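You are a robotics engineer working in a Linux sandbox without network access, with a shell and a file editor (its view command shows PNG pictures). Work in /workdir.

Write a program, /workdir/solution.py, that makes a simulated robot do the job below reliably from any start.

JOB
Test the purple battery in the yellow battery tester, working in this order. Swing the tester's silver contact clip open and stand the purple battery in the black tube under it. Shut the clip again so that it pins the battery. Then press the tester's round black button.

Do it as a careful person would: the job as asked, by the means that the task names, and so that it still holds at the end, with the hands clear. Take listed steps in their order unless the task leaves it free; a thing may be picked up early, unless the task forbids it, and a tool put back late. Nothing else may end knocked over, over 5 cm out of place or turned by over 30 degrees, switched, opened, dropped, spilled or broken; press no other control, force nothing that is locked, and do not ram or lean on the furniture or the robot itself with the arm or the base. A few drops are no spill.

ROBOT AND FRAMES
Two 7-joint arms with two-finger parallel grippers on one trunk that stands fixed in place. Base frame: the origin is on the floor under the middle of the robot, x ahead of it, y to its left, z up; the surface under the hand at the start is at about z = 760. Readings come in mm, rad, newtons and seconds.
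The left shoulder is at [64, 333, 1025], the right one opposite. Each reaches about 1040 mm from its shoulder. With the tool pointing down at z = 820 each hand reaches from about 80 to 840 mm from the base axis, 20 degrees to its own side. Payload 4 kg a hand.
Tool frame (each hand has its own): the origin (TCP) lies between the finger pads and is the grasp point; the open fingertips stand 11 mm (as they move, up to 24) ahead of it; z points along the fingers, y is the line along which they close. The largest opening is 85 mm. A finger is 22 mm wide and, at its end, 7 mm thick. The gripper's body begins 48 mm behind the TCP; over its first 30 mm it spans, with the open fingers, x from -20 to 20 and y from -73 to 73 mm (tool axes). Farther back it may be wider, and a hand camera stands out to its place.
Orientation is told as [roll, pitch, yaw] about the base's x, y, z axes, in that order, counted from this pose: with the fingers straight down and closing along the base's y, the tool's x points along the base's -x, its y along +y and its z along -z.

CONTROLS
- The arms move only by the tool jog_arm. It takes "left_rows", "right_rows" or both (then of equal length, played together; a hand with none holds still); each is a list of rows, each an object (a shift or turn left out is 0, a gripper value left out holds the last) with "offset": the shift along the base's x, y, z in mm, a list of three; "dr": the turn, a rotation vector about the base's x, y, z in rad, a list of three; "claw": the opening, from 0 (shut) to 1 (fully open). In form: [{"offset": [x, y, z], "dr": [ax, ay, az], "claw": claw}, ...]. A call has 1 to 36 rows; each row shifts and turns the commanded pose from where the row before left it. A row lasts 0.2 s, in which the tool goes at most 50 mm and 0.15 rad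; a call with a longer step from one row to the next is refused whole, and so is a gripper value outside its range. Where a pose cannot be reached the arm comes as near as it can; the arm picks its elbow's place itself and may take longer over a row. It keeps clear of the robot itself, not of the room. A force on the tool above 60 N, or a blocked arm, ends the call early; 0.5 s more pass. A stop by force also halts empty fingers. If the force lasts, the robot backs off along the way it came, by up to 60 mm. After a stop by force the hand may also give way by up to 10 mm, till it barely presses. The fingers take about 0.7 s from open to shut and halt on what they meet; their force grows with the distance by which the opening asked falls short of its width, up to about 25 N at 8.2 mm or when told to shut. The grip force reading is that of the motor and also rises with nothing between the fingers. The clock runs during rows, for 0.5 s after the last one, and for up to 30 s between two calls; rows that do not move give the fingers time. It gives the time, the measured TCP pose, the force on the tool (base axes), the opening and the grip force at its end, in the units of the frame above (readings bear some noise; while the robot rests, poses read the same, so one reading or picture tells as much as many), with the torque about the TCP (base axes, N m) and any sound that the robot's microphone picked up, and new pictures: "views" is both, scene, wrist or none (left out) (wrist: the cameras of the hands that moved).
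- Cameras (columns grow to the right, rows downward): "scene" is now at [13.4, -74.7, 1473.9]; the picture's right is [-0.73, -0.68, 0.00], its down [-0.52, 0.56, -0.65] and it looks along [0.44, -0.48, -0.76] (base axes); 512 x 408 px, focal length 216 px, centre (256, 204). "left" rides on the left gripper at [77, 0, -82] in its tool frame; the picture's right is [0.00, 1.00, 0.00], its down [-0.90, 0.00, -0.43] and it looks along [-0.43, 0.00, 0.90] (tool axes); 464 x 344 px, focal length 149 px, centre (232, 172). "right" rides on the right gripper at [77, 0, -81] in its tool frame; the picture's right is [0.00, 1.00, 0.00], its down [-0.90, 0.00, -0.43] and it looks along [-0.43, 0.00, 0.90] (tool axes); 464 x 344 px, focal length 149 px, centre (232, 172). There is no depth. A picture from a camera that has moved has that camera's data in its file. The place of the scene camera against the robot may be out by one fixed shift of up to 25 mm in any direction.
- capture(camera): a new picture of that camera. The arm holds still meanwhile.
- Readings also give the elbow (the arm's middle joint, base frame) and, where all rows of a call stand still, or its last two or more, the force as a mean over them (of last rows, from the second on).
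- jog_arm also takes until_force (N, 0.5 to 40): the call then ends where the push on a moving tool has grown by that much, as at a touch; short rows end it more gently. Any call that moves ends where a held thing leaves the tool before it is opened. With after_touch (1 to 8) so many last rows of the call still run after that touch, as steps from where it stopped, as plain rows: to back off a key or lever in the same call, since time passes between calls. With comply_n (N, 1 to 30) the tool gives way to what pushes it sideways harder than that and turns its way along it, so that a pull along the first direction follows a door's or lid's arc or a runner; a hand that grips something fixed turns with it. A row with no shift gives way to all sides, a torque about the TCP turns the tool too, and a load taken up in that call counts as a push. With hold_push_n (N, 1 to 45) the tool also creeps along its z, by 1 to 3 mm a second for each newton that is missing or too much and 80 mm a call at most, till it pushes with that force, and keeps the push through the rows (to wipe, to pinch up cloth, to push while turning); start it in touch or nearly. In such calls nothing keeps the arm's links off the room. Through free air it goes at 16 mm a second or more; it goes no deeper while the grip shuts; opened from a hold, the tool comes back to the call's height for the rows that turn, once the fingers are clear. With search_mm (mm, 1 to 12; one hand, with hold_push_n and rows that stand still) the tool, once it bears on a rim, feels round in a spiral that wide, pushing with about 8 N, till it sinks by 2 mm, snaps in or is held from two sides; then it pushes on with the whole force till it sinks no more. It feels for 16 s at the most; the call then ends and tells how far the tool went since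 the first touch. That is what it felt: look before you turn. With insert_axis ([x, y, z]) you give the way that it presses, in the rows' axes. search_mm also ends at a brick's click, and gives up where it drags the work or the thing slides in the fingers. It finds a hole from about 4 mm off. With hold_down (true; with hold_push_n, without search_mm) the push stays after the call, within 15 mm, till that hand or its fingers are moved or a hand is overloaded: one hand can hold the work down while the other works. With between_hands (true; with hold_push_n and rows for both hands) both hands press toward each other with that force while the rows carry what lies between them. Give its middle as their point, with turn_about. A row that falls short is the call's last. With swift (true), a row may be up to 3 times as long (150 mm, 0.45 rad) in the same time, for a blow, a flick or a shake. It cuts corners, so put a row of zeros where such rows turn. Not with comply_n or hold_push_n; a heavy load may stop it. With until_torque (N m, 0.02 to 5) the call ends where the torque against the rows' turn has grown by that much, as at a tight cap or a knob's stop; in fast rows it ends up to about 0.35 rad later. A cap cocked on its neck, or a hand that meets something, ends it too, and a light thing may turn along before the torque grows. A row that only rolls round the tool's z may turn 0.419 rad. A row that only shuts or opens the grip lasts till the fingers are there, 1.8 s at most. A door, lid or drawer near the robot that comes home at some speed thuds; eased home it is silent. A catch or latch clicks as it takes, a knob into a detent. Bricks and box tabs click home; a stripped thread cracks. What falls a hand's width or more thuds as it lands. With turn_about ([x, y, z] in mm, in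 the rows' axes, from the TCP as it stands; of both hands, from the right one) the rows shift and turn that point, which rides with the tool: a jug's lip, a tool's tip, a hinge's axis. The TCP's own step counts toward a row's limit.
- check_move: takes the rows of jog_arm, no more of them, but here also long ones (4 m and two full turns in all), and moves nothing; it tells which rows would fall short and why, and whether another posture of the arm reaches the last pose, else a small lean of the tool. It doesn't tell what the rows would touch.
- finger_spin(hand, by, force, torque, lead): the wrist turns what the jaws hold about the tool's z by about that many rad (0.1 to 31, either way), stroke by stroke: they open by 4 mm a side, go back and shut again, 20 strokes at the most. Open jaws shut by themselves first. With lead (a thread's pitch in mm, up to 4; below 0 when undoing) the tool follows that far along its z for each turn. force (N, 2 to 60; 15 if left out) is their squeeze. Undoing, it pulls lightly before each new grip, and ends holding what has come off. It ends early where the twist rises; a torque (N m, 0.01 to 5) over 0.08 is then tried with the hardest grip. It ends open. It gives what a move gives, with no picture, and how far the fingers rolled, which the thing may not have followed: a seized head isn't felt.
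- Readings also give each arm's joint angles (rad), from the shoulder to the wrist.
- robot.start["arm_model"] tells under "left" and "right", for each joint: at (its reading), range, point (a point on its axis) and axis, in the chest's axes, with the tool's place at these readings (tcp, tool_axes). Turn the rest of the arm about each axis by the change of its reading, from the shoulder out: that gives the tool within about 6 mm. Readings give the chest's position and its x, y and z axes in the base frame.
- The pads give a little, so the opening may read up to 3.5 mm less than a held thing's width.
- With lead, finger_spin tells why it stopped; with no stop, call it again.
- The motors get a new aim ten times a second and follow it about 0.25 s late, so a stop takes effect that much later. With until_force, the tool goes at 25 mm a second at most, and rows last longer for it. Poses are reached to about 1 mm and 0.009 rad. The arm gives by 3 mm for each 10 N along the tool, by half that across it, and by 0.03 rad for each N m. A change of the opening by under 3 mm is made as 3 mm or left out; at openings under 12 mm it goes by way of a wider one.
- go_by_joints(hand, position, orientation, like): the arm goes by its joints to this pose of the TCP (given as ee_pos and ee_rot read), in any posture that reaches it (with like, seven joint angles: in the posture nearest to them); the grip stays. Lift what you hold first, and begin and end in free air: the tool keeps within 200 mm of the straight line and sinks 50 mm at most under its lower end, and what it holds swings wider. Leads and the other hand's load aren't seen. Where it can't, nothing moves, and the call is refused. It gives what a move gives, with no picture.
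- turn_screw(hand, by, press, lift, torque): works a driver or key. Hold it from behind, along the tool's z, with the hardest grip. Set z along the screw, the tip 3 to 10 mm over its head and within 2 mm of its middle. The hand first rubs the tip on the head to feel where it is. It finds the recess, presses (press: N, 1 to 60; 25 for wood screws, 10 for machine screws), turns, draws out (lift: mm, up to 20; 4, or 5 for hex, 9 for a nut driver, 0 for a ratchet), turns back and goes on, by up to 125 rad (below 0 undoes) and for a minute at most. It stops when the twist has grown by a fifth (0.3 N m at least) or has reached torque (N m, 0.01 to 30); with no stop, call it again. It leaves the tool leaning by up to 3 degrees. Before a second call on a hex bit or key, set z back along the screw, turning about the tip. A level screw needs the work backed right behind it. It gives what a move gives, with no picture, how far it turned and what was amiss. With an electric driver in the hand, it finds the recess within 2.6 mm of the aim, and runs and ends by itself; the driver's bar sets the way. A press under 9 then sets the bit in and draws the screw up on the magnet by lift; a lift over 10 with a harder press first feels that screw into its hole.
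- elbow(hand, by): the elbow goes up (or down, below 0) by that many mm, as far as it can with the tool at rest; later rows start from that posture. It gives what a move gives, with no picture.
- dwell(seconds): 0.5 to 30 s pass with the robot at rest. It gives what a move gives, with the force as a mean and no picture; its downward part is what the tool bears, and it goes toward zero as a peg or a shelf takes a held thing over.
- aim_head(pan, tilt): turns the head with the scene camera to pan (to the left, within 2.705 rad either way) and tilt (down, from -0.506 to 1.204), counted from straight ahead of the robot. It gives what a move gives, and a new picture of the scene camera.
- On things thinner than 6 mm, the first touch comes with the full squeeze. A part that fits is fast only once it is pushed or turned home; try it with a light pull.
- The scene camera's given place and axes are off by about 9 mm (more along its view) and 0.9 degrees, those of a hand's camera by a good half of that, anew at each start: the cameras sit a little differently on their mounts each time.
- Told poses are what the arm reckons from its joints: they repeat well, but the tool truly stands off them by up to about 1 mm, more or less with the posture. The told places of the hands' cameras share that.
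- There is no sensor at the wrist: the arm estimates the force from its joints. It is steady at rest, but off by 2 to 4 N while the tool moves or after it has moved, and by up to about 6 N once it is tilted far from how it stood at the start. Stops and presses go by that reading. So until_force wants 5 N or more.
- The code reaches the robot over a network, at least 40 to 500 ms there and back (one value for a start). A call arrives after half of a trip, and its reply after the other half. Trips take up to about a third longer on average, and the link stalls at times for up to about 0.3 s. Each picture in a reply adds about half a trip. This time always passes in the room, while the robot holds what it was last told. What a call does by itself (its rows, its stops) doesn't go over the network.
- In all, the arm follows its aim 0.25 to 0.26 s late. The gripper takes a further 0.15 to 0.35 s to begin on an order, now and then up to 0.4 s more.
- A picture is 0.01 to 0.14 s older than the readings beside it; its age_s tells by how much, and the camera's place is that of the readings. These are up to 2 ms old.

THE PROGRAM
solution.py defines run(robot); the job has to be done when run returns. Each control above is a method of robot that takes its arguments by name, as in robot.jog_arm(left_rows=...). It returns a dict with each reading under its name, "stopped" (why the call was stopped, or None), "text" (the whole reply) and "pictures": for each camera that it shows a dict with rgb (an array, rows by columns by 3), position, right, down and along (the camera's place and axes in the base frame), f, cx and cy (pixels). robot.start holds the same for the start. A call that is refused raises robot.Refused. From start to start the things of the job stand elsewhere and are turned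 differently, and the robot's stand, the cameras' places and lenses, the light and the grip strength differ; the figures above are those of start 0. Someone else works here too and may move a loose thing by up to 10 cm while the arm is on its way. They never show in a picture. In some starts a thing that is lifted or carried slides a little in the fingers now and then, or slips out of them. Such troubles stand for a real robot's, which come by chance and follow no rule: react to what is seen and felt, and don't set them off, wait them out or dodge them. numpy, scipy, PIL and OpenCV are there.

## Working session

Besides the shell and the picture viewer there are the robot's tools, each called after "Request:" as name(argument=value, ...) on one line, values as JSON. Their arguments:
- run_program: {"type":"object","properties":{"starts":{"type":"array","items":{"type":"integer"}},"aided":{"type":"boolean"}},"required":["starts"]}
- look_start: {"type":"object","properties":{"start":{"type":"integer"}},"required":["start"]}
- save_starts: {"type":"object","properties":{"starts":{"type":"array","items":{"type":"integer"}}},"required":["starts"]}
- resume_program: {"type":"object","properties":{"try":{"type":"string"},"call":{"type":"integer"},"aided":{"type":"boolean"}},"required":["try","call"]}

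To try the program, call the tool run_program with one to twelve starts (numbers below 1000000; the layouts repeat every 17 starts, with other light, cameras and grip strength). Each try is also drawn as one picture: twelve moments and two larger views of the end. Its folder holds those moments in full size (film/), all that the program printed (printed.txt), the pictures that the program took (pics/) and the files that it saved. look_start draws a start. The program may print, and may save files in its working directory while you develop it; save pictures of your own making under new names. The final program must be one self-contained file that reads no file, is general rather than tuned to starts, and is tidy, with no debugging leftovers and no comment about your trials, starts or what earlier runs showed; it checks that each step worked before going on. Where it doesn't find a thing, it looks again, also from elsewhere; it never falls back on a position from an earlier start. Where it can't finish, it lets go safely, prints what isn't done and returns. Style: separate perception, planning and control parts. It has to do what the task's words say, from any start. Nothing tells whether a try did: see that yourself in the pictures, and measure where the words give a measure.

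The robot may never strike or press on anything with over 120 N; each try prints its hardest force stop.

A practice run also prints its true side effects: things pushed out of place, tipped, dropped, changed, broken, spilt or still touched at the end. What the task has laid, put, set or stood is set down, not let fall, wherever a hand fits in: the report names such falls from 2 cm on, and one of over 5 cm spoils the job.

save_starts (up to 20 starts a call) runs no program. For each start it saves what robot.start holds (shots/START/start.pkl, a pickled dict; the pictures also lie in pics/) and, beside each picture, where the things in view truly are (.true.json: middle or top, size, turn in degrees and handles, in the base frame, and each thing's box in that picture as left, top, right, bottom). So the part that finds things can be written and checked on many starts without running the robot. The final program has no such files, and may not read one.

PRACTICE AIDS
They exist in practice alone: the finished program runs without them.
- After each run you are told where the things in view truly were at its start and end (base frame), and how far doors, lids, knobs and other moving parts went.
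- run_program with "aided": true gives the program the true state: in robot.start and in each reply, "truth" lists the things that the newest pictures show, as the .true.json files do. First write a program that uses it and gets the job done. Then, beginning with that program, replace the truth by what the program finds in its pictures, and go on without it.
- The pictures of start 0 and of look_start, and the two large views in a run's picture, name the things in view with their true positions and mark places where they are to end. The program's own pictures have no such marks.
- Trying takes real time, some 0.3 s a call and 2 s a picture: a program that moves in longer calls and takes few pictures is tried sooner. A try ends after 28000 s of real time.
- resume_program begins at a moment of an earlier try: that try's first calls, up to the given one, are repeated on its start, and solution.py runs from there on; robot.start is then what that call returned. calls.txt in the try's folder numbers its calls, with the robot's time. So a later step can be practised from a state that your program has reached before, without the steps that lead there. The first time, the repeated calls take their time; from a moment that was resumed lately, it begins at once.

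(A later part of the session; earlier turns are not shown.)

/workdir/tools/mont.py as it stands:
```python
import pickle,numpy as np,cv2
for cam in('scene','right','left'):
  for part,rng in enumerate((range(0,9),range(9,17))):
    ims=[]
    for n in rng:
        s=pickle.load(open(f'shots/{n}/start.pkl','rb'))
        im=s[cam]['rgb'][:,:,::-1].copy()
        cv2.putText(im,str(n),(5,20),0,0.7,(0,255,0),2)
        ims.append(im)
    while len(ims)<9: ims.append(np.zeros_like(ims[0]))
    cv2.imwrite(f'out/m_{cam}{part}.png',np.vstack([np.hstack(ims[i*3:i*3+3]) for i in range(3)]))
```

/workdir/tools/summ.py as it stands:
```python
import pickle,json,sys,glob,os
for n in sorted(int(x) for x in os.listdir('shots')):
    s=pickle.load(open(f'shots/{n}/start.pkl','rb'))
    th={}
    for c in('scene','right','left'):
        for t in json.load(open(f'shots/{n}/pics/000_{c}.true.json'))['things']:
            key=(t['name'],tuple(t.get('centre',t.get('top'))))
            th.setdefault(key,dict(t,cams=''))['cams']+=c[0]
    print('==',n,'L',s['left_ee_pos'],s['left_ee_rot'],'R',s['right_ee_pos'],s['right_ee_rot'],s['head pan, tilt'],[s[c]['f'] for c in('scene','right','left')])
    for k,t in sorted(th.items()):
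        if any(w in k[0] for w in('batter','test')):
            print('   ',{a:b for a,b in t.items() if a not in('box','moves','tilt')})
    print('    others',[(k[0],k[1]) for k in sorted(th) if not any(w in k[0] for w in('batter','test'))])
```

```bash
cd /workdir; sed -i "s/s\[c\]\['f'\]/s['pictures'][c]['f']/" tools/summ.py; sed -i "s/s\[cam\]/s['pictures'][cam]/" tools/mont.py; python3 tools/summ.py | cut -c1-420; python3 tools/mont.py
```

```text
== 0 L [376.0, -1.0, 1049.0] [0.0, 0.0, 0.0] R [446.2, -530.9, 1100.0] [0.0, 0.0, 0.002] [-0.822, 0.864] [215.8, 148.9, 148.9]
    {'name': 'battery tester', 'centre': [428.0, -512.0, 799.0], 'size': [110.0, 80.0, 78.0], 'yaw': -45.0, 'foot_top_z': [760.0, 838.0], 'cams': 'srl'}
    {'name': 'rechargeable battery', 'centre': [244.0, -527.0, 785.0], 'size': [14.0, 14.0, 50.0], 'yaw': -45.0, 'foot_top_z': [760.0, 810.0], 'cams': 'srl'}
    {'name': 'rechargeable battery', 'centre': [497.0, -304.0, 785.0], 'size': [14.0, 14.0, 50.0], 'yaw': 16.0, 'foot_top_z': [760.0, 810.0], 'cams': 'srl'}
    {'name': 'test button', 'centre': [449.0, -527.0, 791.0], 'handles': [[449.0, -527.0, 794.0]], 'axis': [0.0, 0.0, -1.0], 'now': -0.0, 'shut_open': [0.0, 2.0], 'cams': 'srl'}
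    {'name': 'tester contact clip', 'centre': [414.0, -484.0, 840.0], 'handles': [[405.0, -493.0, 840.0]], 'axis': [-0.71, 0.71, 0.0], 'pivot': [424.0, -474.0, 841.0], 'now': -0.0, 'shut_open': [0.0, 100.0], 'cams': 'srl'}
    {'name': 'tester well', 'top': [415.0, -483.0, 790.0], 'size': [17.0, 17.0], 'yaw': -45.0, 'cams': 'srl'}
    others [('answering machine', (580.0, -763.0, 781.0)), ('blunt pencil', (654.0, -443.0, 764.0)), ('blunt pencil', (667.0, -456.0, 764.0)), ('blunt pencil', (680.0, -469.0, 764.0)), ('blunt pencil', (692.0, -481.0, 764.0)), ('coins drawer', (681.0, -892.0, 1099.0)), ('erase button', (521.0, -787.0, 803.0)), ('fuses drawer', (775.0, -798.0, 1099.0)), ('play button', (548.0, -760.0, 803.0)), ('stapler arm', (242.0, 
== 1 L [532.8, -107.5, 1012.1] [0.0, -0.002, 0.0] R [421.8, -463.8, 1064.3] [0.0, 0.0, 0.0] [-1.026, 0.873] [212.6, 148.9, 148.9]
    {'name': 'battery tester', 'centre': [462.0, -613.0, 799.0], 'size': [110.0, 80.0, 78.0], 'yaw': -45.0, 'foot_top_z': [760.0, 838.0], 'cams': 'srl'}
    {'name': 'rechargeable battery', 'centre': [278.0, -627.0, 785.0], 'size': [14.0, 14.0, 50.0], 'yaw': -45.0, 'foot_top_z': [760.0, 810.0], 'cams': 'srl'}
    {'name': 'rechargeable battery', 'centre': [415.0, -394.0, 785.0], 'size': [14.0, 14.0, 50.0], 'yaw': -111.0, 'foot_top_z': [760.0, 810.0], 'cams': 'srl'}
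    {'name': 'rechargeable battery', 'centre': [767.0, -279.0, 785.0], 'size': [14.0, 14.0, 50.0], 'yaw': -45.0, 'foot_top_z': [760.0, 810.0], 'cams': 'srl'}
    {'name': 'rechargeable battery', 'centre': [799.0, -247.0, 785.0], 'size': [14.0, 14.0, 50.0], 'yaw': -45.0, 'foot_top_z': [760.0, 810.0], 'cams': 'srl'}
    {'name': 'test button', 'centre': [483.0, -627.0, 791.0], 'handles': [[483.0, -627.0, 794.0]], 'axis': [0.0, 0.0, -1.0], 'now': -0.0, 'shut_open': [0.0, 2.0], 'cams': 'srl'}
    {'name': 'tester contact clip', 'centre': [448.0, -584.0, 840.0], 'handles': [[439.0, -594.0, 840.0]], 'axis': [-0.71, 0.71, 0.0], 'pivot': [458.0, -574.0, 841.0], 'now': -0.0, 'shut_open': [0.0, 100.0], 'cams': 'srl'}
    {'name': 'tester well', 'top': [449.0, -583.0, 790.0], 'size': [17.0, 17.0], 'yaw': -45.0, 'cams': 'srl'}
    others [('answering machine', (580.0, -763.0, 781.0)), ('blunt pencil', (654.0, -443.0, 764.0)), ('blunt pencil', (667.0, -456.0, 764.0)), ('blunt pencil', (680.0, -469.0, 764.0)), ('blunt pencil', (692.0, -481.0, 764.0)), ('erase button', (521.0, -787.0, 803.0)), ('play button', (548.0, -760.0, 803.0)), ('stapler arm', (242.0, -778.0, 801.0))]
== 2 L [455.5, -64.0, 1095.9] [0.0, 0.0, 0.0] R [478.4, -517.3, 1062.8] [0.0, -0.002, 0.0] [-0.651, 0.719] [243.8, 148.9, 148.9]
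    {'name': 'battery tester', 'centre': [501.0, -503.0, 799.0], 'size': [110.0, 80.0, 78.0], 'yaw': -45.0, 'foot_top_z': [760.0, 838.0], 'cams': 'srl'}
    {'name': 'rechargeable battery', 'centre': [317.0, -518.0, 785.0], 'size': [14.0, 14.0, 50.0], 'yaw': -45.0, 'foot_top_z': [760.0, 810.0], 'cams': 'srl'}
    {'name': 'rechargeable battery', 'centre': [535.0, -325.0, 785.0], 'size': [14.0, 14.0, 50.0], 'yaw': 63.0, 'foot_top_z': [760.0, 810.0], 'cams': 'srl'}
    {'name': 'test button', 'centre': [522.0, -518.0, 791.0], 'handles': [[522.0, -518.0, 794.0]], 'axis': [0.0, 0.0, -1.0], 'now': -0.0, 'shut_open': [0.0, 2.0], 'cams': 'srl'}
    {'name': 'tester contact clip', 'centre': [487.0, -475.0, 840.0], 'handles': [[477.0, -484.0, 840.0]], 'axis': [-0.71, 0.71, 0.0], 'pivot': [497.0, -465.0, 841.0], 'now': -0.0, 'shut_open': [0.0, 100.0], 'cams': 'srl'}
    {'name': 'tester well', 'top': [488.0, -474.0, 790.0], 'size': [17.0, 17.0], 'yaw': -45.0, 'cams': 'srl'}
    others [('answering machine', (544.0, -728.0, 781.0)), ('blunt pencil', (619.0, -408.0, 764.0)), ('blunt pencil', (631.0, -421.0, 764.0)), ('blunt pencil', (644.0, -433.0, 764.0)), ('blunt pencil', (657.0, -446.0, 764.0)), ('coins drawer', (646.0, -857.0, 1099.0)), ('erase button', (486.0, -752.0, 803.0)), ('fuses drawer', (740.0, -763.0, 1099.0)), ('keys drawer', (834.0, -669.0, 1099.0)), ('play button', (513.0,
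== 3 L [376.3, -5.1, 1028.2] [0.0, 0.0, 0.0] R [401.5, -618.1, 1066.8] [0.0, 0.0, -0.002] [-1.019, 0.932] [195.2, 148.9, 148.9]
    {'name': 'battery tester', 'centre': [523.0, -552.0, 799.0], 'size': [110.0, 80.0, 78.0], 'yaw': -45.0, 'foot_top_z': [760.0, 838.0], 'cams': 'srl'}
    {'name': 'rechargeable battery', 'centre': [339.0, -566.0, 785.0], 'size': [14.0, 14.0, 50.0], 'yaw': -45.0, 'foot_top_z': [760.0, 810.0], 'cams': 'srl'}
    {'name': 'rechargeable battery', 'centre': [448.0, -577.0, 785.0], 'size': [14.0, 14.0, 50.0], 'yaw': 139.0, 'foot_top_z': [760.0, 810.0], 'cams': 'srl'}
    {'name': 'test button', 'centre': [544.0, -566.0, 791.0], 'handles': [[544.0, -566.0, 794.0]], 'axis': [0.0, 0.0, -1.0], 'now': -0.0, 'shut_open': [0.0, 2.0], 'cams': 'srl'}
    {'name': 'tester contact clip', 'centre': [509.0, -524.0, 840.0], 'handles': [[499.0, -533.0, 840.0]], 'axis': [-0.71, 0.71, 0.0], 'pivot': [519.0, -513.0, 841.0], 'now': -0.0, 'shut_open': [0.0, 100.0], 'cams': 'srl'}
    {'name': 'tester well', 'top': [510.0, -523.0, 790.0], 'size': [17.0, 17.0], 'yaw': -45.0, 'cams': 'srl'}
    others [('answering machine', (580.0, -764.0, 781.0)), ('blunt pencil', (654.0, -443.0, 764.0)), ('blunt pencil', (667.0, -456.0, 764.0)), ('buttons drawer', (587.0, -986.0, 1099.0)), ('coins drawer', (681.0, -892.0, 1099.0)), ('erase button', (521.0, -787.0, 803.0)), ('fuses drawer', (775.0, -798.0, 1099.0)), ('play button', (548.0, -760.0, 803.0)), ('stapler', (240.0, -778.0, 776.0)), ('stapler arm', (242.0, -7
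== 4 L [373.4, -43.9, 1049.2] [-0.002, 0.0, 0.0] R [387.6, -601.2, 1056.8] [0.0, 0.0, 0.002] [-0.815, 0.712] [219.4, 148.9, 148.9]
    {'name': 'battery tester', 'centre': [434.0, -519.0, 799.0], 'size': [110.0, 80.0, 78.0], 'yaw': -45.0, 'foot_top_z': [760.0, 838.0], 'cams': 'srl'}
    {'name': 'rechargeable battery', 'centre': [250.0, -533.0, 785.0], 'size': [14.0, 14.0, 50.0], 'yaw': -45.0, 'foot_top_z': [760.0, 810.0], 'cams': 'srl'}
    {'name': 'rechargeable battery', 'centre': [508.0, -419.0, 785.0], 'size': [14.0, 14.0, 50.0], 'yaw': 158.0, 'foot_top_z': [760.0, 810.0], 'cams': 'srl'}
    {'name': 'test button', 'centre': [455.0, -533.0, 791.0], 'handles': [[455.0, -533.0, 794.0]], 'axis': [0.0, 0.0, -1.0], 'now': -0.0, 'shut_open': [0.0, 2.0], 'cams': 'srl'}
    {'name': 'tester contact clip', 'centre': [420.0, -490.0, 840.0], 'handles': [[411.0, -500.0, 840.0]], 'axis': [-0.71, 0.71, 0.0], 'pivot': [431.0, -480.0, 841.0], 'now': -0.0, 'shut_open': [0.0, 100.0], 'cams': 'srl'}
    {'name': 'tester well', 'top': [421.0, -489.0, 790.0], 'size': [17.0, 17.0], 'yaw': -45.0, 'cams': 'srl'}
    others [('answering machine', (580.0, -764.0, 781.0)), ('blunt pencil', (654.0, -443.0, 764.0)), ('blunt pencil', (667.0, -456.0, 764.0)), ('blunt pencil', (680.0, -469.0, 764.0)), ('buttons drawer', (587.0, -986.0, 1099.0)), ('coins drawer', (681.0, -892.0, 1099.0)), ('erase button', (521.0, -787.0, 803.0)), ('play button', (548.0, -760.0, 803.0)), ('stapler', (240.0, -778.0, 776.0)), ('stapler arm', (242.0, -77
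== 5 L [376.0, -11.4, 1101.8] [-0.001, -0.002, 0.0] R [401.9, -581.3, 1004.8] [-0.001, -0.002, 0.002] [-0.618, 0.831] [238.2, 148.9, 148.9]
    {'name': 'battery tester', 'centre': [362.0, -517.0, 799.0], 'size': [110.0, 80.0, 78.0], 'yaw': -45.0, 'foot_top_z': [760.0, 838.0], 'cams': 'srl'}
    {'name': 'rechargeable battery', 'centre': [178.0, -532.0, 785.0], 'size': [14.0, 14.0, 50.0], 'yaw': -45.0, 'foot_top_z': [760.0, 810.0], 'cams': 'srl'}
    {'name': 'rechargeable battery', 'centre': [318.0, -436.0, 785.0], 'size': [14.0, 14.0, 50.0], 'yaw': -64.0, 'foot_top_z': [760.0, 810.0], 'cams': 'srl'}
    {'name': 'test button', 'centre': [383.0, -532.0, 791.0], 'handles': [[383.0, -532.0, 794.0]], 'axis': [0.0, 0.0, -1.0], 'now': -0.0, 'shut_open': [0.0, 2.0], 'cams': 'srl'}
    {'name': 'tester contact clip', 'centre': [348.0, -489.0, 840.0], 'handles': [[339.0, -498.0, 840.0]], 'axis': [-0.71, 0.71, 0.0], 'pivot': [359.0, -479.0, 841.0], 'now': -0.0, 'shut_open': [0.0, 100.0], 'cams': 'srl'}
    {'name': 'tester well', 'top': [350.0, -488.0, 790.0], 'size': [17.0, 17.0], 'yaw': -45.0, 'cams': 'srl'}
    others [('answering machine', (509.0, -763.0, 781.0)), ('blunt pencil', (584.0, -443.0, 764.0)), ('blunt pencil', (596.0, -456.0, 764.0)), ('blunt pencil', (609.0, -469.0, 764.0)), ('blunt pencil', (622.0, -481.0, 764.0)), ('erase button', (451.0, -787.0, 803.0)), ('fuses drawer', (705.0, -798.0, 1099.0)), ('play button', (478.0, -760.0, 803.0)), ('stapler', (170.0, -778.0, 776.0)), ('stapler arm', (171.0, -778.0
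== 6 L [534.4, -97.0, 1013.7] [0.0, 0.0, 0.0] R [393.2, -538.8, 1110.4] [0.0, 0.0, 0.0] [-0.522, 0.709] [234.2, 148.9, 148.9]
    {'name': 'battery tester', 'centre': [520.0, -555.0, 799.0], 'size': [110.0, 80.0, 78.0], 'yaw': -45.0, 'foot_top_z': [760.0, 838.0], 'cams': 'srl'}
    {'name': 'rechargeable battery', 'centre': [336.0, -569.0, 785.0], 'size': [14.0, 14.0, 50.0], 'yaw': -45.0, 'foot_top_z': [760.0, 810.0], 'cams': 'srl'}
    {'name': 'rechargeable battery', 'centre': [496.0, -314.0, 785.0], 'size': [14.0, 14.0, 50.0], 'yaw': -76.0, 'foot_top_z': [760.0, 810.0], 'cams': 'srl'}
    {'name': 'rechargeable battery', 'centre': [767.0, -279.0, 785.0], 'size': [14.0, 14.0, 50.0], 'yaw': -45.0, 'foot_top_z': [760.0, 810.0], 'cams': 'srl'}
    {'name': 'rechargeable battery', 'centre': [799.0, -247.0, 785.0], 'size': [14.0, 14.0, 50.0], 'yaw': -45.0, 'foot_top_z': [760.0, 810.0], 'cams': 'srl'}
    {'name': 'test button', 'centre': [541.0, -569.0, 791.0], 'handles': [[541.0, -569.0, 794.0]], 'axis': [0.0, 0.0, -1.0], 'now': -0.0, 'shut_open': [0.0, 2.0], 'cams': 'srl'}
    {'name': 'tester contact clip', 'centre': [506.0, -526.0, 840.0], 'handles': [[496.0, -536.0, 840.0]], 'axis': [-0.71, 0.71, 0.0], 'pivot': [516.0, -516.0, 841.0], 'now': -0.0, 'shut_open': [0.0, 100.0], 'cams': 'srl'}
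    {'name': 'tester well', 'top': [507.0, -525.0, 790.0], 'size': [17.0, 17.0], 'yaw': -45.0, 'cams': 'srl'}
    others [('answering machine', (580.0, -764.0, 781.0)), ('blunt pencil', (654.0, -443.0, 764.0)), ('blunt pencil', (667.0, -456.0, 764.0)), ('erase button', (521.0, -787.0, 803.0)), ('play button', (548.0, -760.0, 803.0)), ('stapler', (240.0, -778.0, 776.0)), ('stapler arm', (242.0, -778.0, 801.0))]
== 7 L [374.0, -44.0, 980.5] [0.0, 0.0, 0.0] R [265.7, -376.0, 1090.1] [0.002, 0.0, 0.005] [-1.326, 1.073] [192.1, 148.9, 148.9]
    {'name': 'battery tester', 'centre': [401.0, -603.0, 799.0], 'size': [110.0, 80.0, 78.0], 'yaw': -45.0, 'foot_top_z': [760.0, 838.0], 'cams': 'srl'}
    {'name': 'rechargeable battery', 'centre': [217.0, -617.0, 785.0], 'size': [14.0, 14.0, 50.0], 'yaw': -45.0, 'foot_top_z': [760.0, 810.0], 'cams': 'srl'}
    {'name': 'rechargeable battery', 'centre': [255.0, -501.0, 785.0], 'size': [14.0, 14.0, 50.0], 'yaw': -171.0, 'foot_top_z': [760.0, 810.0], 'cams': 'srl'}
    {'name': 'rechargeable battery', 'centre': [697.0, -279.0, 785.0], 'size': [14.0, 14.0, 50.0], 'yaw': -45.0, 'foot_top_z': [760.0, 810.0], 'cams': 'srl'}
    {'name': 'test button', 'centre': [422.0, -617.0, 791.0], 'handles': [[422.0, -617.0, 794.0]], 'axis': [0.0, 0.0, -1.0], 'now': -0.0, 'shut_open': [0.0, 2.0], 'cams': 'srl'}
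    {'name': 'tester contact clip', 'centre': [387.0, -574.0, 840.0], 'handles': [[378.0, -584.0, 840.0]], 'axis': [-0.71, 0.71, 0.0], 'pivot': [398.0, -564.0, 841.0], 'now': -0.0, 'shut_open': [0.0, 100.0], 'cams': 'srl'}
    {'name': 'tester well', 'top': [388.0, -573.0, 790.0], 'size': [17.0, 17.0], 'yaw': -45.0, 'cams': 'srl'}
    others []
== 8 L [542.7, -27.8, 1088.6] [0.0, 0.0, 0.002] R [353.7, -523.8, 1076.9] [0.002, 0.0, 0.002] [-0.737, 0.836] [239.6, 148.9, 148.9]
    {'name': 'battery tester', 'centre': [467.0, -551.0, 799.0], 'size': [110.0, 80.0, 78.0], 'yaw': -45.0, 'foot_top_z': [760.0, 838.0], 'cams': 'srl'}
    {'name': 'rechargeable battery', 'centre': [283.0, -566.0, 785.0], 'size': [14.0, 14.0, 50.0], 'yaw': -45.0, 'foot_top_z': [760.0, 810.0], 'cams': 'srl'}
    {'name': 'rechargeable battery', 'centre': [494.0, -386.0, 785.0], 'size': [14.0, 14.0, 50.0], 'yaw': -151.0, 'foot_top_z': [760.0, 810.0], 'cams': 'srl'}
    {'name': 'test button', 'centre': [488.0, -565.0, 791.0], 'handles': [[488.0, -565.0, 794.0]], 'axis': [0.0, 0.0, -1.0], 'now': -0.0, 'shut_open': [0.0, 2.0], 'cams': 'srl'}
    {'name': 'tester contact clip', 'centre': [453.0, -523.0, 840.0], 'handles': [[444.0, -532.0, 840.0]], 'axis': [-0.71, 0.71, 0.0], 'pivot': [463.0, -512.0, 841.0], 'now': -0.0, 'shut_open': [0.0, 100.0], 'cams': 'srl'}
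    {'name': 'tester well', 'top': [454.0, -522.0, 790.0], 'size': [17.0, 17.0], 'yaw': -45.0, 'cams': 'srl'}
    others [('answering machine', (580.0, -763.0, 781.0)), ('blunt pencil', (654.0, -443.0, 764.0)), ('blunt pencil', (667.0, -456.0, 764.0)), ('erase button', (521.0, -787.0, 803.0)), ('play button', (548.0, -760.0, 803.0)), ('stapler', (241.0, -778.0, 776.0)), ('stapler arm', (242.0, -778.0, 801.0))]
== 9 L [375.5, -24.1, 1054.2] [0.0, 0.0, 0.0] R [485.6, -541.5, 1047.9] [0.0, 0.0, 0.0] [-1.094, 0.913] [252.6, 148.9, 148.9]
    {'name': 'battery tester', 'centre': [528.0, -612.0, 799.0], 'size': [110.0, 80.0, 78.0], 'yaw': -45.0, 'foot_top_z': [760.0, 838.0], 'cams': 'srl'}
    {'name': 'rechargeable battery', 'centre': [344.0, -626.0, 785.0], 'size': [14.0, 14.0, 50.0], 'yaw': -45.0, 'foot_top_z': [760.0, 810.0], 'cams': 'srl'}
    {'name': 'rechargeable battery', 'centre': [474.0, -424.0, 785.0], 'size': [14.0, 14.0, 50.0], 'yaw': -87.0, 'foot_top_z': [760.0, 810.0], 'cams': 'srl'}
    {'name': 'test button', 'centre': [549.0, -626.0, 791.0], 'handles': [[549.0, -626.0, 794.0]], 'axis': [0.0, 0.0, -1.0], 'now': -0.0, 'shut_open': [0.0, 2.0], 'cams': 'srl'}
    {'name': 'tester contact clip', 'centre': [514.0, -584.0, 840.0], 'handles': [[504.0, -593.0, 840.0]], 'axis': [-0.71, 0.71, 0.0], 'pivot': [524.0, -573.0, 841.0], 'now': -0.0, 'shut_open': [0.0, 100.0], 'cams': 'srl'}
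    {'name': 'tester well', 'top': [515.0, -583.0, 790.0], 'size': [17.0, 17.0], 'yaw': -45.0, 'cams': 'srl'}
    others [('answering machine', (580.0, -764.0, 781.0)), ('blunt pencil', (654.0, -443.0, 764.0)), ('blunt pencil', (667.0, -456.0, 764.0)), ('blunt pencil', (680.0, -469.0, 764.0)), ('blunt pencil', (692.0, -482.0, 764.0)), ('coins drawer', (681.0, -892.0, 1099.0)), ('erase button', (521.0, -787.0, 803.0)), ('fuses drawer', (775.0, -798.0, 1099.0)), ('keys drawer', (869.0, -704.0, 1099.0)), ('play button', (548.0,
== 10 L [534.9, -93.5, 1015.7] [0.0, 0.0, 0.0] R [396.1, -534.6, 1110.7] [0.0, 0.0, 0.0] [-0.75, 1.047] [258.6, 148.9, 148.9]
    {'name': 'battery tester', 'centre': [436.0, -520.0, 799.0], 'size': [110.0, 80.0, 78.0], 'yaw': -45.0, 'foot_top_z': [760.0, 838.0], 'cams': 'srl'}
    {'name': 'rechargeable battery', 'centre': [252.0, -535.0, 785.0], 'size': [14.0, 14.0, 50.0], 'yaw': -45.0, 'foot_top_z': [760.0, 810.0], 'cams': 'srl'}
    {'name': 'rechargeable battery', 'centre': [351.0, -459.0, 785.0], 'size': [14.0, 14.0, 50.0], 'yaw': -67.0, 'foot_top_z': [760.0, 810.0], 'cams': 'srl'}
    {'name': 'rechargeable battery', 'centre': [767.0, -279.0, 785.0], 'size': [14.0, 14.0, 50.0], 'yaw': -45.0, 'foot_top_z': [760.0, 810.0], 'cams': 'srl'}
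    {'name': 'rechargeable battery', 'centre': [799.0, -247.0, 785.0], 'size': [14.0, 14.0, 50.0], 'yaw': -45.0, 'foot_top_z': [760.0, 810.0], 'cams': 'srl'}
    {'name': 'test button', 'centre': [457.0, -535.0, 791.0], 'handles': [[457.0, -535.0, 794.0]], 'axis': [0.0, 0.0, -1.0], 'now': -0.0, 'shut_open': [0.0, 2.0], 'cams': 'srl'}
    {'name': 'tester contact clip', 'centre': [422.0, -492.0, 840.0], 'handles': [[412.0, -501.0, 840.0]], 'axis': [-0.71, 0.71, 0.0], 'pivot': [432.0, -482.0, 841.0], 'now': -0.0, 'shut_open': [0.0, 100.0], 'cams': 'srl'}
    {'name': 'tester well', 'top': [423.0, -491.0, 790.0], 'size': [17.0, 17.0], 'yaw': -45.0, 'cams': 'srl'}
    others [('answering machine', (580.0, -764.0, 781.0)), ('blunt pencil', (654.0, -443.0, 764.0)), ('blunt pencil', (667.0, -456.0, 764.0)), ('erase button', (521.0, -787.0, 803.0)), ('play button', (548.0, -760.0, 803.0)), ('stapler', (240.0, -778.0, 776.0)), ('stapler arm', (242.0, -778.0, 801.0))]
== 11 L [375.8, -16.6, 1035.7] [0.0, 0.0, 0.002] R [342.7, -485.2, 1059.8] [0.002, 0.0, 0.005] [-1.136, 1.094] [227.6, 148.9, 148.9]
    {'name': 'battery tester', 'centre': [497.0, -508.0, 799.0], 'size': [110.0, 80.0, 78.0], 'yaw': -45.0, 'foot_top_z': [760.0, 838.0], 'cams': 'srl'}
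    {'name': 'rechargeable battery', 'centre': [313.0, -522.0, 785.0], 'size': [14.0, 14.0, 50.0], 'yaw': -45.0, 'foot_top_z': [760.0, 810.0], 'cams': 'srl'}
    {'name': 'rechargeable battery', 'centre': [406.0, -356.0, 785.0], 'size': [14.0, 14.0, 50.0], 'yaw': -165.0, 'foot_top_z': [760.0, 810.0], 'cams': 'srl'}
    {'name': 'test button', 'centre': [518.0, -522.0, 791.0], 'handles': [[518.0, -522.0, 794.0]], 'axis': [0.0, 0.0, -1.0], 'now': -0.0, 'shut_open': [0.0, 2.0], 'cams': 'srl'}
    {'name': 'tester contact clip', 'centre': [483.0, -479.0, 840.0], 'handles': [[473.0, -488.0, 840.0]], 'axis': [-0.71, 0.71, 0.0], 'pivot': [493.0, -469.0, 841.0], 'now': -0.0, 'shut_open': [0.0, 100.0], 'cams': 'srl'}
    {'name': 'tester well', 'top': [484.0, -478.0, 790.0], 'size': [17.0, 17.0], 'yaw': -45.0, 'cams': 'srl'}
    others [('answering machine', (545.0, -728.0, 781.0)), ('blunt pencil', (619.0, -408.0, 764.0)), ('blunt pencil', (632.0, -420.0, 764.0)), ('blunt pencil', (644.0, -433.0, 764.0)), ('blunt pencil', (657.0, -446.0, 764.0)), ('erase button', (486.0, -751.0, 803.0)), ('play button', (513.0, -725.0, 803.0)), ('stapler', (205.0, -742.0, 776.0)), ('stapler arm', (207.0, -743.0, 801.0))]
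== 12 L [376.4, -7.4, 1086.8] [-0.004, -0.002, 0.002] R [382.1, -520.8, 1026.1] [0.0, 0.0, 0.0] [-0.677, 1.025] [213.1, 148.9, 148.9]
    {'name': 'battery tester', 'centre': [489.0, -573.0, 799.0], 'size': [110.0, 80.0, 78.0], 'yaw': -45.0, 'foot_top_z': [760.0, 838.0], 'cams': 'srl'}
    {'name': 'rechargeable battery', 'centre': [305.0, -587.0, 785.0], 'size': [14.0, 14.0, 50.0], 'yaw': -45.0, 'foot_top_z': [760.0, 810.0], 'cams': 'srl'}
    {'name': 'rechargeable battery', 'centre': [552.0, -324.0, 785.0], 'size': [14.0, 14.0, 50.0], 'yaw': 79.0, 'foot_top_z': [760.0, 810.0], 'cams': 'srl'}
    {'name': 'test button', 'centre': [510.0, -587.0, 791.0], 'handles': [[510.0, -587.0, 794.0]], 'axis': [0.0, 0.0, -1.0], 'now': -0.0, 'shut_open': [0.0, 2.0], 'cams': 'srl'}
    {'name': 'tester contact clip', 'centre': [475.0, -545.0, 840.0], 'handles': [[466.0, -554.0, 840.0]], 'axis': [-0.71, 0.71, 0.0], 'pivot': [485.0, -534.0, 841.0], 'now': -0.0, 'shut_open': [0.0, 100.0], 'cams': 'srl'}
    {'name': 'tester well', 'top': [476.0, -544.0, 790.0], 'size': [17.0, 17.0], 'yaw': -45.0, 'cams': 'srl'}
    others [('answering machine', (545.0, -728.0, 781.0)), ('blunt pencil', (619.0, -408.0, 764.0)), ('blunt pencil', (632.0, -420.0, 764.0)), ('blunt pencil', (644.0, -433.0, 764.0)), ('blunt pencil', (657.0, -446.0, 764.0)), ('coins drawer', (646.0, -857.0, 1099.0)), ('erase button', (486.0, -751.0, 803.0)), ('play button', (513.0, -725.0, 803.0)), ('stapler', (205.0, -742.0, 776.0)), ('stapler arm', (207.0, -743.0
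== 13 L [373.3, -47.2, 1042.7] [0.0, 0.0, 0.0] R [405.2, -535.3, 1108.3] [0.0, 0.0, 0.002] [-1.031, 0.719] [228.5, 148.9, 148.9]
    {'name': 'battery tester', 'centre': [352.0, -652.0, 799.0], 'size': [110.0, 80.0, 78.0], 'yaw': -45.0, 'foot_top_z': [760.0, 838.0], 'cams': 'srl'}
    {'name': 'rechargeable battery', 'centre': [169.0, -666.0, 785.0], 'size': [14.0, 14.0, 50.0], 'yaw': -45.0, 'foot_top_z': [760.0, 810.0], 'cams': 'srl'}
    {'name': 'rechargeable battery', 'centre': [509.0, -389.0, 785.0], 'size': [14.0, 14.0, 50.0], 'yaw': -136.0, 'foot_top_z': [760.0, 810.0], 'cams': 'srl'}
    {'name': 'test button', 'centre': [374.0, -666.0, 791.0], 'handles': [[374.0, -666.0, 794.0]], 'axis': [0.0, 0.0, -1.0], 'now': -0.0, 'shut_open': [0.0, 2.0], 'cams': 'srl'}
    {'name': 'tester contact clip', 'centre': [339.0, -623.0, 840.0], 'handles': [[329.0, -633.0, 840.0]], 'axis': [-0.71, 0.71, 0.0], 'pivot': [349.0, -613.0, 841.0], 'now': -0.0, 'shut_open': [0.0, 100.0], 'cams': 'srl'}
    {'name': 'tester well', 'top': [340.0, -622.0, 790.0], 'size': [17.0, 17.0], 'yaw': -45.0, 'cams': 'srl'}
    others [('answering machine', (509.0, -763.0, 781.0)), ('blunt pencil', (584.0, -443.0, 764.0)), ('blunt pencil', (596.0, -456.0, 764.0)), ('blunt pencil', (609.0, -469.0, 764.0)), ('blunt pencil', (622.0, -481.0, 764.0)), ('coins drawer', (611.0, -892.0, 1099.0)), ('erase button', (451.0, -787.0, 803.0)), ('fuses drawer', (705.0, -798.0, 1099.0)), ('keys drawer', (799.0, -704.0, 1099.0)), ('play button', (478.0,
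== 14 L [376.5, -12.0, 1084.6] [-0.005, -0.002, 0.004] R [454.2, -518.0, 1086.2] [0.0, 0.0, 0.0] [-1.138, 0.942] [212.5, 148.9, 148.9]
    {'name': 'battery tester', 'centre': [451.0, -536.0, 799.0], 'size': [110.0, 80.0, 78.0], 'yaw': -45.0, 'foot_top_z': [760.0, 838.0], 'cams': 'srl'}
    {'name': 'rechargeable battery', 'centre': [267.0, -550.0, 785.0], 'size': [14.0, 14.0, 50.0], 'yaw': -45.0, 'foot_top_z': [760.0, 810.0], 'cams': 'srl'}
    {'name': 'rechargeable battery', 'centre': [339.0, -475.0, 785.0], 'size': [14.0, 14.0, 50.0], 'yaw': 7.0, 'foot_top_z': [760.0, 810.0], 'cams': 'srl'}
    {'name': 'test button', 'centre': [472.0, -550.0, 791.0], 'handles': [[472.0, -550.0, 794.0]], 'axis': [0.0, 0.0, -1.0], 'now': -0.0, 'shut_open': [0.0, 2.0], 'cams': 'srl'}
    {'name': 'tester contact clip', 'centre': [437.0, -507.0, 840.0], 'handles': [[428.0, -517.0, 840.0]], 'axis': [-0.71, 0.71, 0.0], 'pivot': [448.0, -497.0, 841.0], 'now': -0.0, 'shut_open': [0.0, 100.0], 'cams': 'srl'}
    {'name': 'tester well', 'top': [438.0, -506.0, 790.0], 'size': [17.0, 17.0], 'yaw': -45.0, 'cams': 'srl'}
    others [('answering machine', (580.0, -764.0, 781.0)), ('blunt pencil', (654.0, -443.0, 764.0)), ('blunt pencil', (667.0, -456.0, 764.0)), ('blunt pencil', (680.0, -469.0, 764.0)), ('blunt pencil', (692.0, -482.0, 764.0)), ('coins drawer', (681.0, -892.0, 1099.0)), ('erase button', (521.0, -787.0, 803.0)), ('fuses drawer', (775.0, -798.0, 1099.0)), ('play button', (548.0, -760.0, 803.0)), ('stapler arm', (242.0, 
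== 15 L [450.8, -89.3, 1104.0] [0.0, 0.0, 0.002] R [395.4, -486.8, 1111.2] [0.0, -0.002, -0.002] [-0.724, 0.798] [225.5, 148.9, 148.9]
    {'name': 'battery tester', 'centre': [401.0, -556.0, 799.0], 'size': [110.0, 80.0, 78.0], 'yaw': -45.0, 'foot_top_z': [760.0, 838.0], 'cams': 'srl'}
    {'name': 'rechargeable battery', 'centre': [217.0, -571.0, 785.0], 'size': [14.0, 14.0, 50.0], 'yaw': -45.0, 'foot_top_z': [760.0, 810.0], 'cams': 'srl'}
    {'name': 'rechargeable battery', 'centre': [481.0, -352.0, 785.0], 'size': [14.0, 14.0, 50.0], 'yaw': -92.0, 'foot_top_z': [760.0, 810.0], 'cams': 'srl'}
    {'name': 'test button', 'centre': [422.0, -570.0, 791.0], 'handles': [[422.0, -570.0, 794.0]], 'axis': [0.0, 0.0, -1.0], 'now': -0.0, 'shut_open': [0.0, 2.0], 'cams': 'srl'}
    {'name': 'tester contact clip', 'centre': [387.0, -528.0, 840.0], 'handles': [[378.0, -537.0, 840.0]], 'axis': [-0.71, 0.71, 0.0], 'pivot': [398.0, -517.0, 841.0], 'now': -0.0, 'shut_open': [0.0, 100.0], 'cams': 'srl'}
    {'name': 'tester well', 'top': [388.0, -527.0, 790.0], 'size': [17.0, 17.0], 'yaw': -45.0, 'cams': 'srl'}
    others [('blunt pencil', (619.0, -478.0, 764.0)), ('blunt pencil', (632.0, -491.0, 764.0)), ('blunt pencil', (644.0, -504.0, 764.0)), ('blunt pencil', (657.0, -517.0, 764.0))]
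== 16 L [451.4, -86.7, 1070.2] [0.0, 0.0, 0.0] R [404.3, -525.1, 1110.8] [0.002, 0.0, 0.0] [-0.641, 0.817] [260.8, 148.9, 148.9]
    {'name': 'battery tester', 'centre': [462.0, -613.0, 799.0], 'size': [110.0, 80.0, 78.0], 'yaw': -45.0, 'foot_top_z': [760.0, 838.0], 'cams': 'srl'}
    {'name': 'rechargeable battery', 'centre': [278.0, -627.0, 785.0], 'size': [14.0, 14.0, 50.0], 'yaw': -45.0, 'foot_top_z': [760.0, 810.0], 'cams': 'srl'}
    {'name': 'rechargeable battery', 'centre': [378.0, -419.0, 785.0], 'size': [14.0, 14.0, 50.0], 'yaw': -49.0, 'foot_top_z': [760.0, 810.0], 'cams': 'srl'}
    {'name': 'test button', 'centre': [483.0, -627.0, 791.0], 'handles': [[483.0, -627.0, 794.0]], 'axis': [0.0, 0.0, -1.0], 'now': -0.0, 'shut_open': [0.0, 2.0], 'cams': 'srl'}
    {'name': 'tester contact clip', 'centre': [448.0, -584.0, 840.0], 'handles': [[438.0, -594.0, 840.0]], 'axis': [-0.71, 0.71, 0.0], 'pivot': [458.0, -574.0, 841.0], 'now': -0.0, 'shut_open': [0.0, 100.0], 'cams': 'srl'}
    {'name': 'tester well', 'top': [449.0, -583.0, 790.0], 'size': [17.0, 17.0], 'yaw': -45.0, 'cams': 'srl'}
    others [('answering machine', (580.0, -764.0, 781.0)), ('blunt pencil', (654.0, -443.0, 764.0)), ('blunt pencil', (667.0, -456.0, 764.0)), ('blunt pencil', (680.0, -469.0, 764.0)), ('erase button', (521.0, -787.0, 803.0)), ('play button', (548.0, -760.0, 803.0)), ('stapler arm', (242.0, -778.0, 801.0))]
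```

View /workdir/out/m_scene0.png

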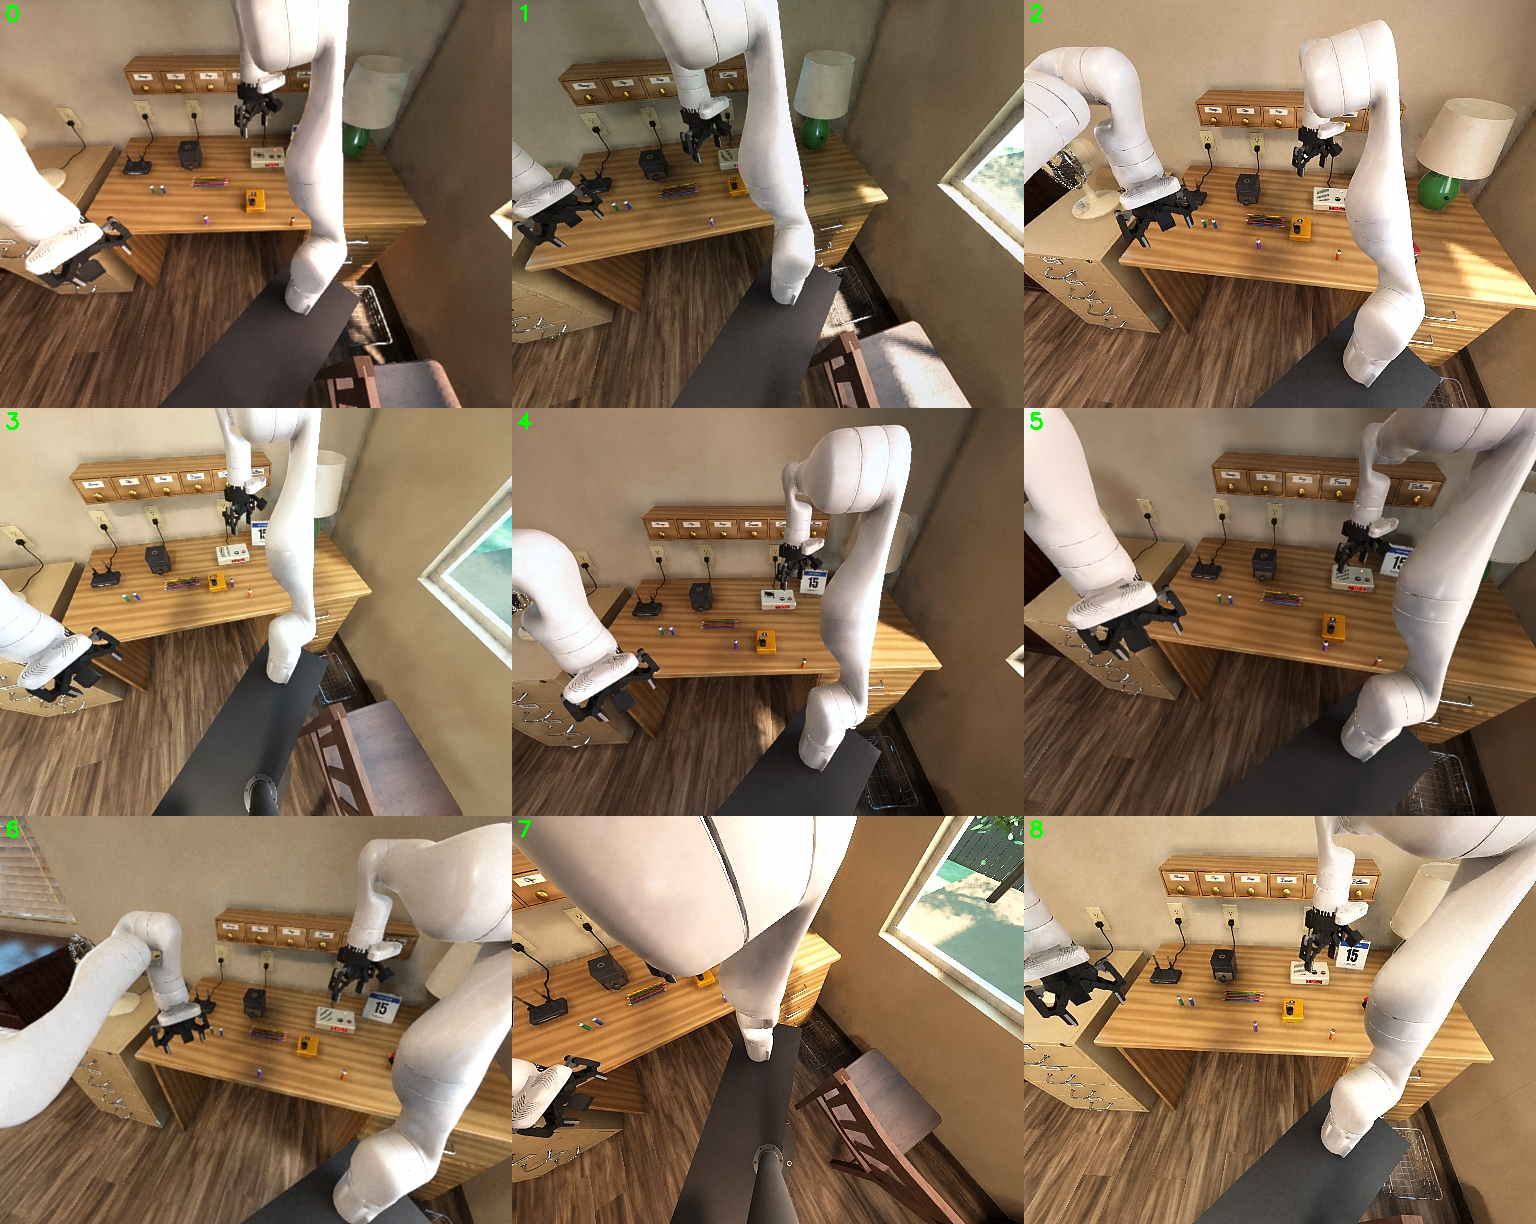

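View /workdir/out/m_right0.png

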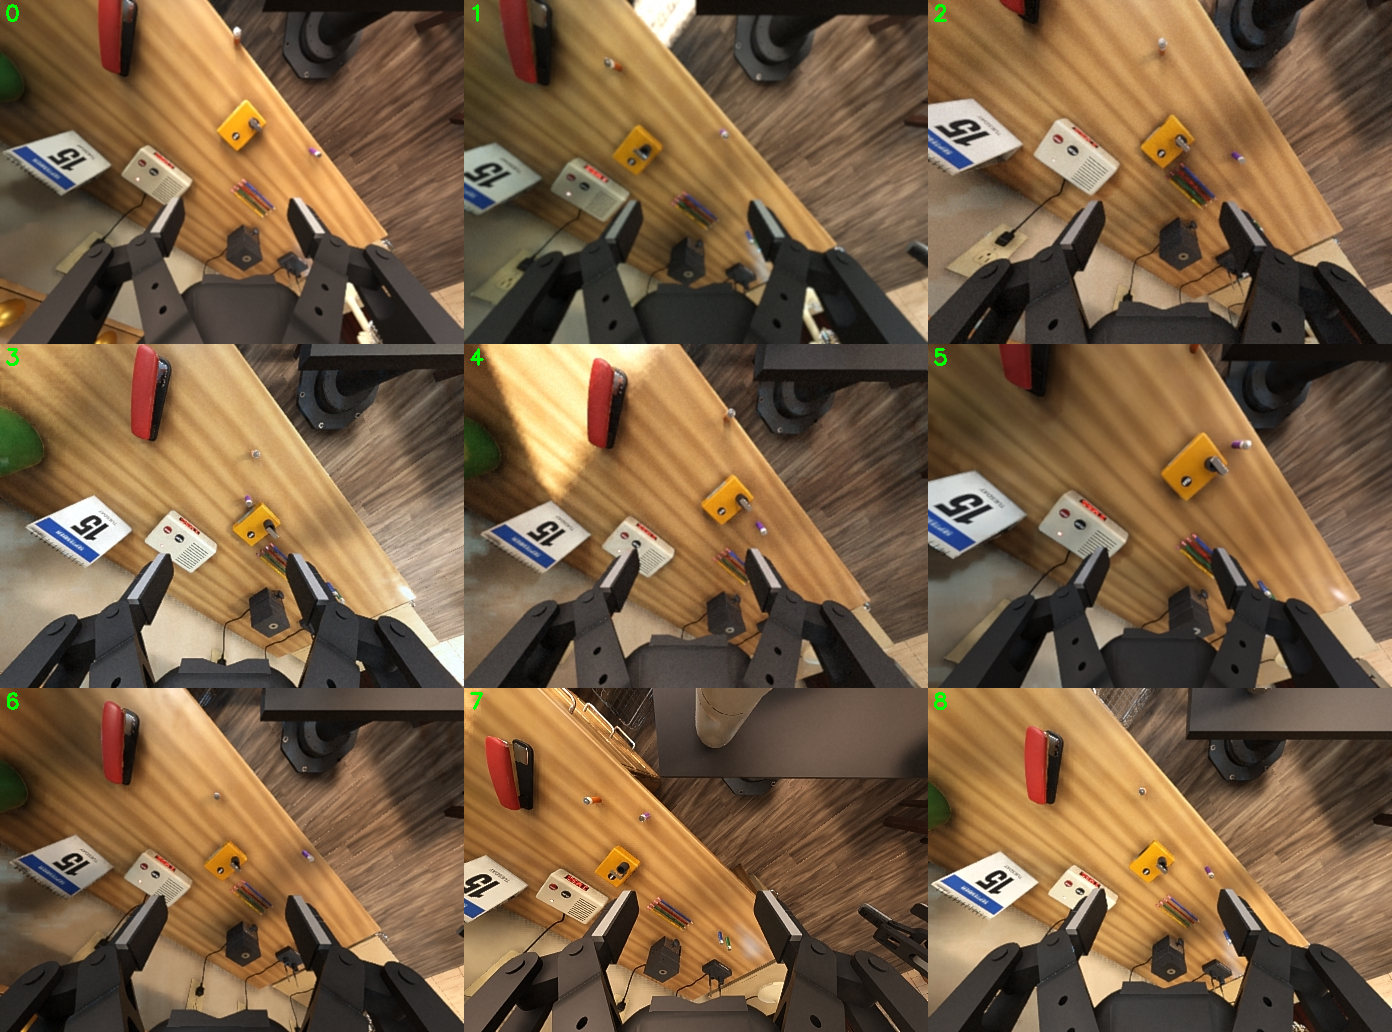

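View /workdir/out/m_right1.png

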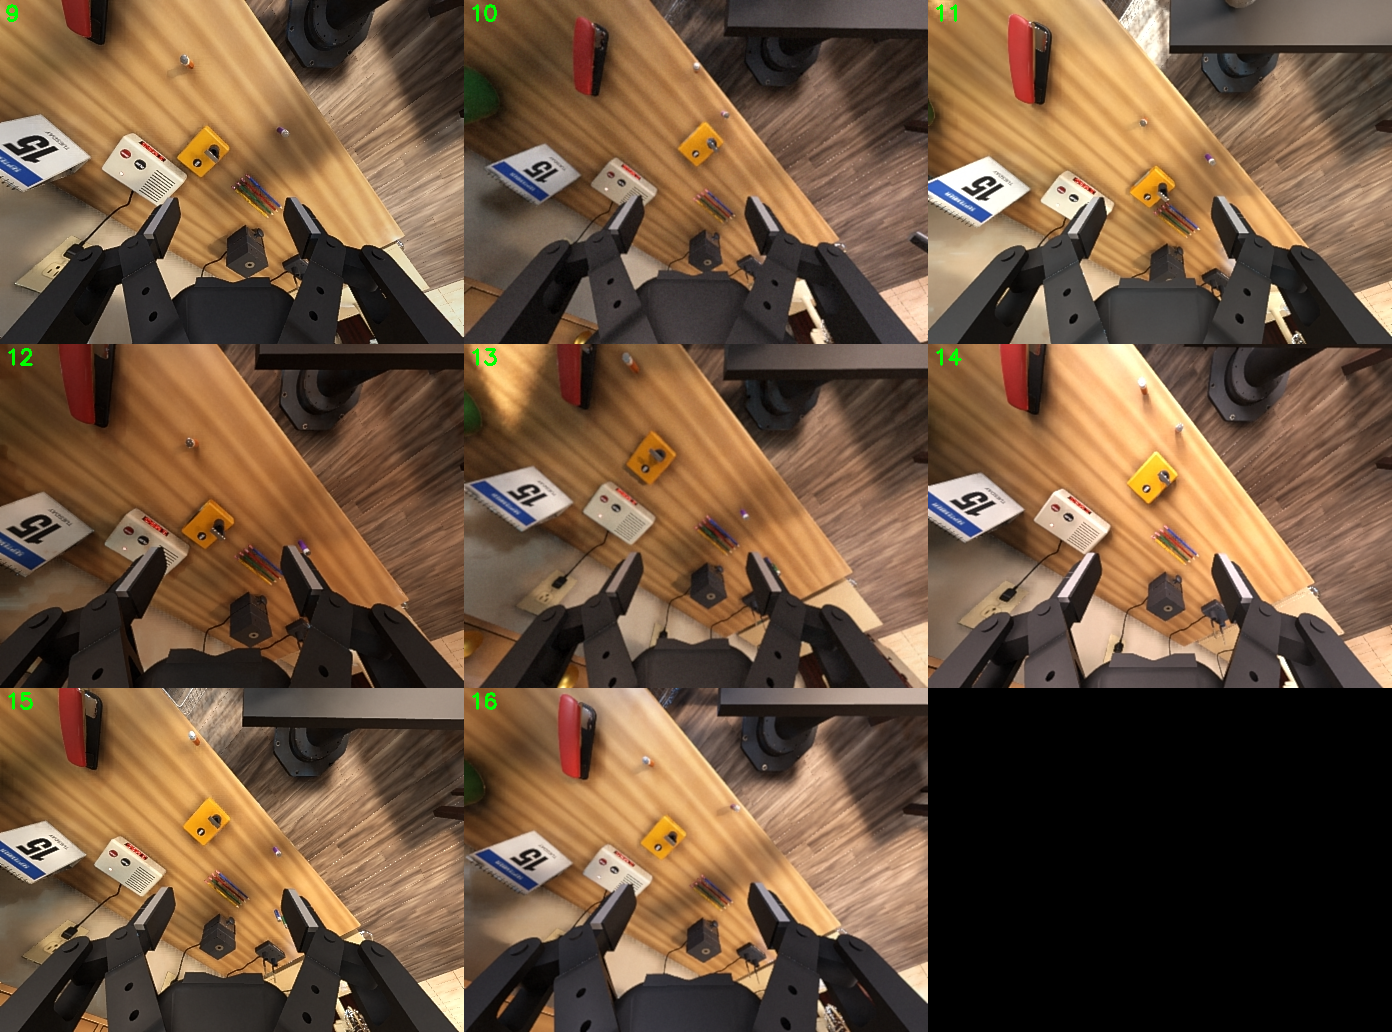

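```bash
cd /workdir; cat > tools/lib.py <<'E'
import numpy as np, pickle, math
from scipy.spatial.transform import Rotation as Rot
R0=np.diag([-1.,1.,-1.])
def rot_of(rpy): return Rot.from_euler('xyz',rpy).as_matrix()@R0
def axes(z,x):
    z=np.array(z,float);z/=np.linalg.norm(z);x=np.array(x,float);x-=z*(x@z);x/=np.linalg.norm(x)
    return np.column_stack([x,np.cross(z,x),z])
class Arm:
    def __init__(s,robot):
        s.r=robot;s.last=robot.start;s.log=[]
    @property
    def p(s): return np.array(s.last['right_ee_pos'],float)
    @property
    def R(s): return rot_of(s.last['right_ee_rot'])
    def rows(s,p,R=None,step=40,claw=None):
        d=np.array(p,float)-s.p
        dr=np.zeros(3) if R is None else Rot.from_matrix(R@s.R.T).as_rotvec()
        n=max(1,int(math.ceil(max(np.linalg.norm(d)/step,np.linalg.norm(dr)/0.14))))
        rows=[{'offset':(d/n).tolist(),'dr':(dr/n).tolist()} for _ in range(n)]
        if claw is not None: rows[0]['claw']=claw
        return rows
    def jog(s,rows,**k):
        while rows:
            s.last=s.r.jog_arm(right_rows=rows[:36],**k);rows=rows[36:]
        l=s.last
        print('  t',l['clock'],l['right_ee_pos'],l['right_ee_rot'],'F',l['right_ft_force'],'w',l['right_width'],l['right_finger_force'],'stop',l['stopped'],l.get('sound'))
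        return l
    def go(s,p,R=None,step=40,claw=None,**k): return s.jog(s.rows(p,R,step,claw),**k)
    def snap(s,name,cam='right'):
        r=s.r.capture(camera=cam)
        s.log.append((name,r)); pickle.dump(s.log,open('log.pkl','wb'))
        return r
def thing(r,name): return [t for t in r['truth'] if t['name']==name]
E
cat > tools/exp1.py <<'E'
def run(robot):
    a=Arm(robot)
    print(robot.start.keys())
    tr=robot.start['truth']; print(type(tr), tr if not isinstance(tr,list) else len(tr))
    T=np.array(thing(robot.start,'battery tester')[0]['centre'])
    u=np.array([.7071,-.7071,0]);v=np.array([.7071,.7071,0]);z=np.array([0,0,1.])
    W=T-30*u+11*v; W[2]=815
    def view(name,xdir,tilt,dist,look=W):
        xd=np.array(xdir,float)
        zz=-z*math.cos(tilt)-xd*math.sin(tilt)
        R=axes(zz,xd)
        along=R@np.array([-.43,0,.903]); cam=look-along*dist
        p=cam-R@np.array([77,0,-81])
        print(name,p)
        a.go(p+[0,0,60],R);a.go(p,R); r=a.snap(name); print(a.last['right_joint angles'],a.last['right_elbow'])
        a.go(p+[0,0,60],R)
    view('front',-u,0,190)
    view('front2',-u,0.0,160)
    view('right',-v,0,160)
    view('right2',-v,0.5,160)
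    view('front3',-u,0.5,160)
    view('front4',-u,0.9,170)
    view('front5',-u,-0.44,160)
    view('left',v,0,160)
    view('left2',v,0.5,160)
    print(a.last['text'])
E
cat tools/lib.py tools/exp1.py > solution.py
```

```text
(no output)
```

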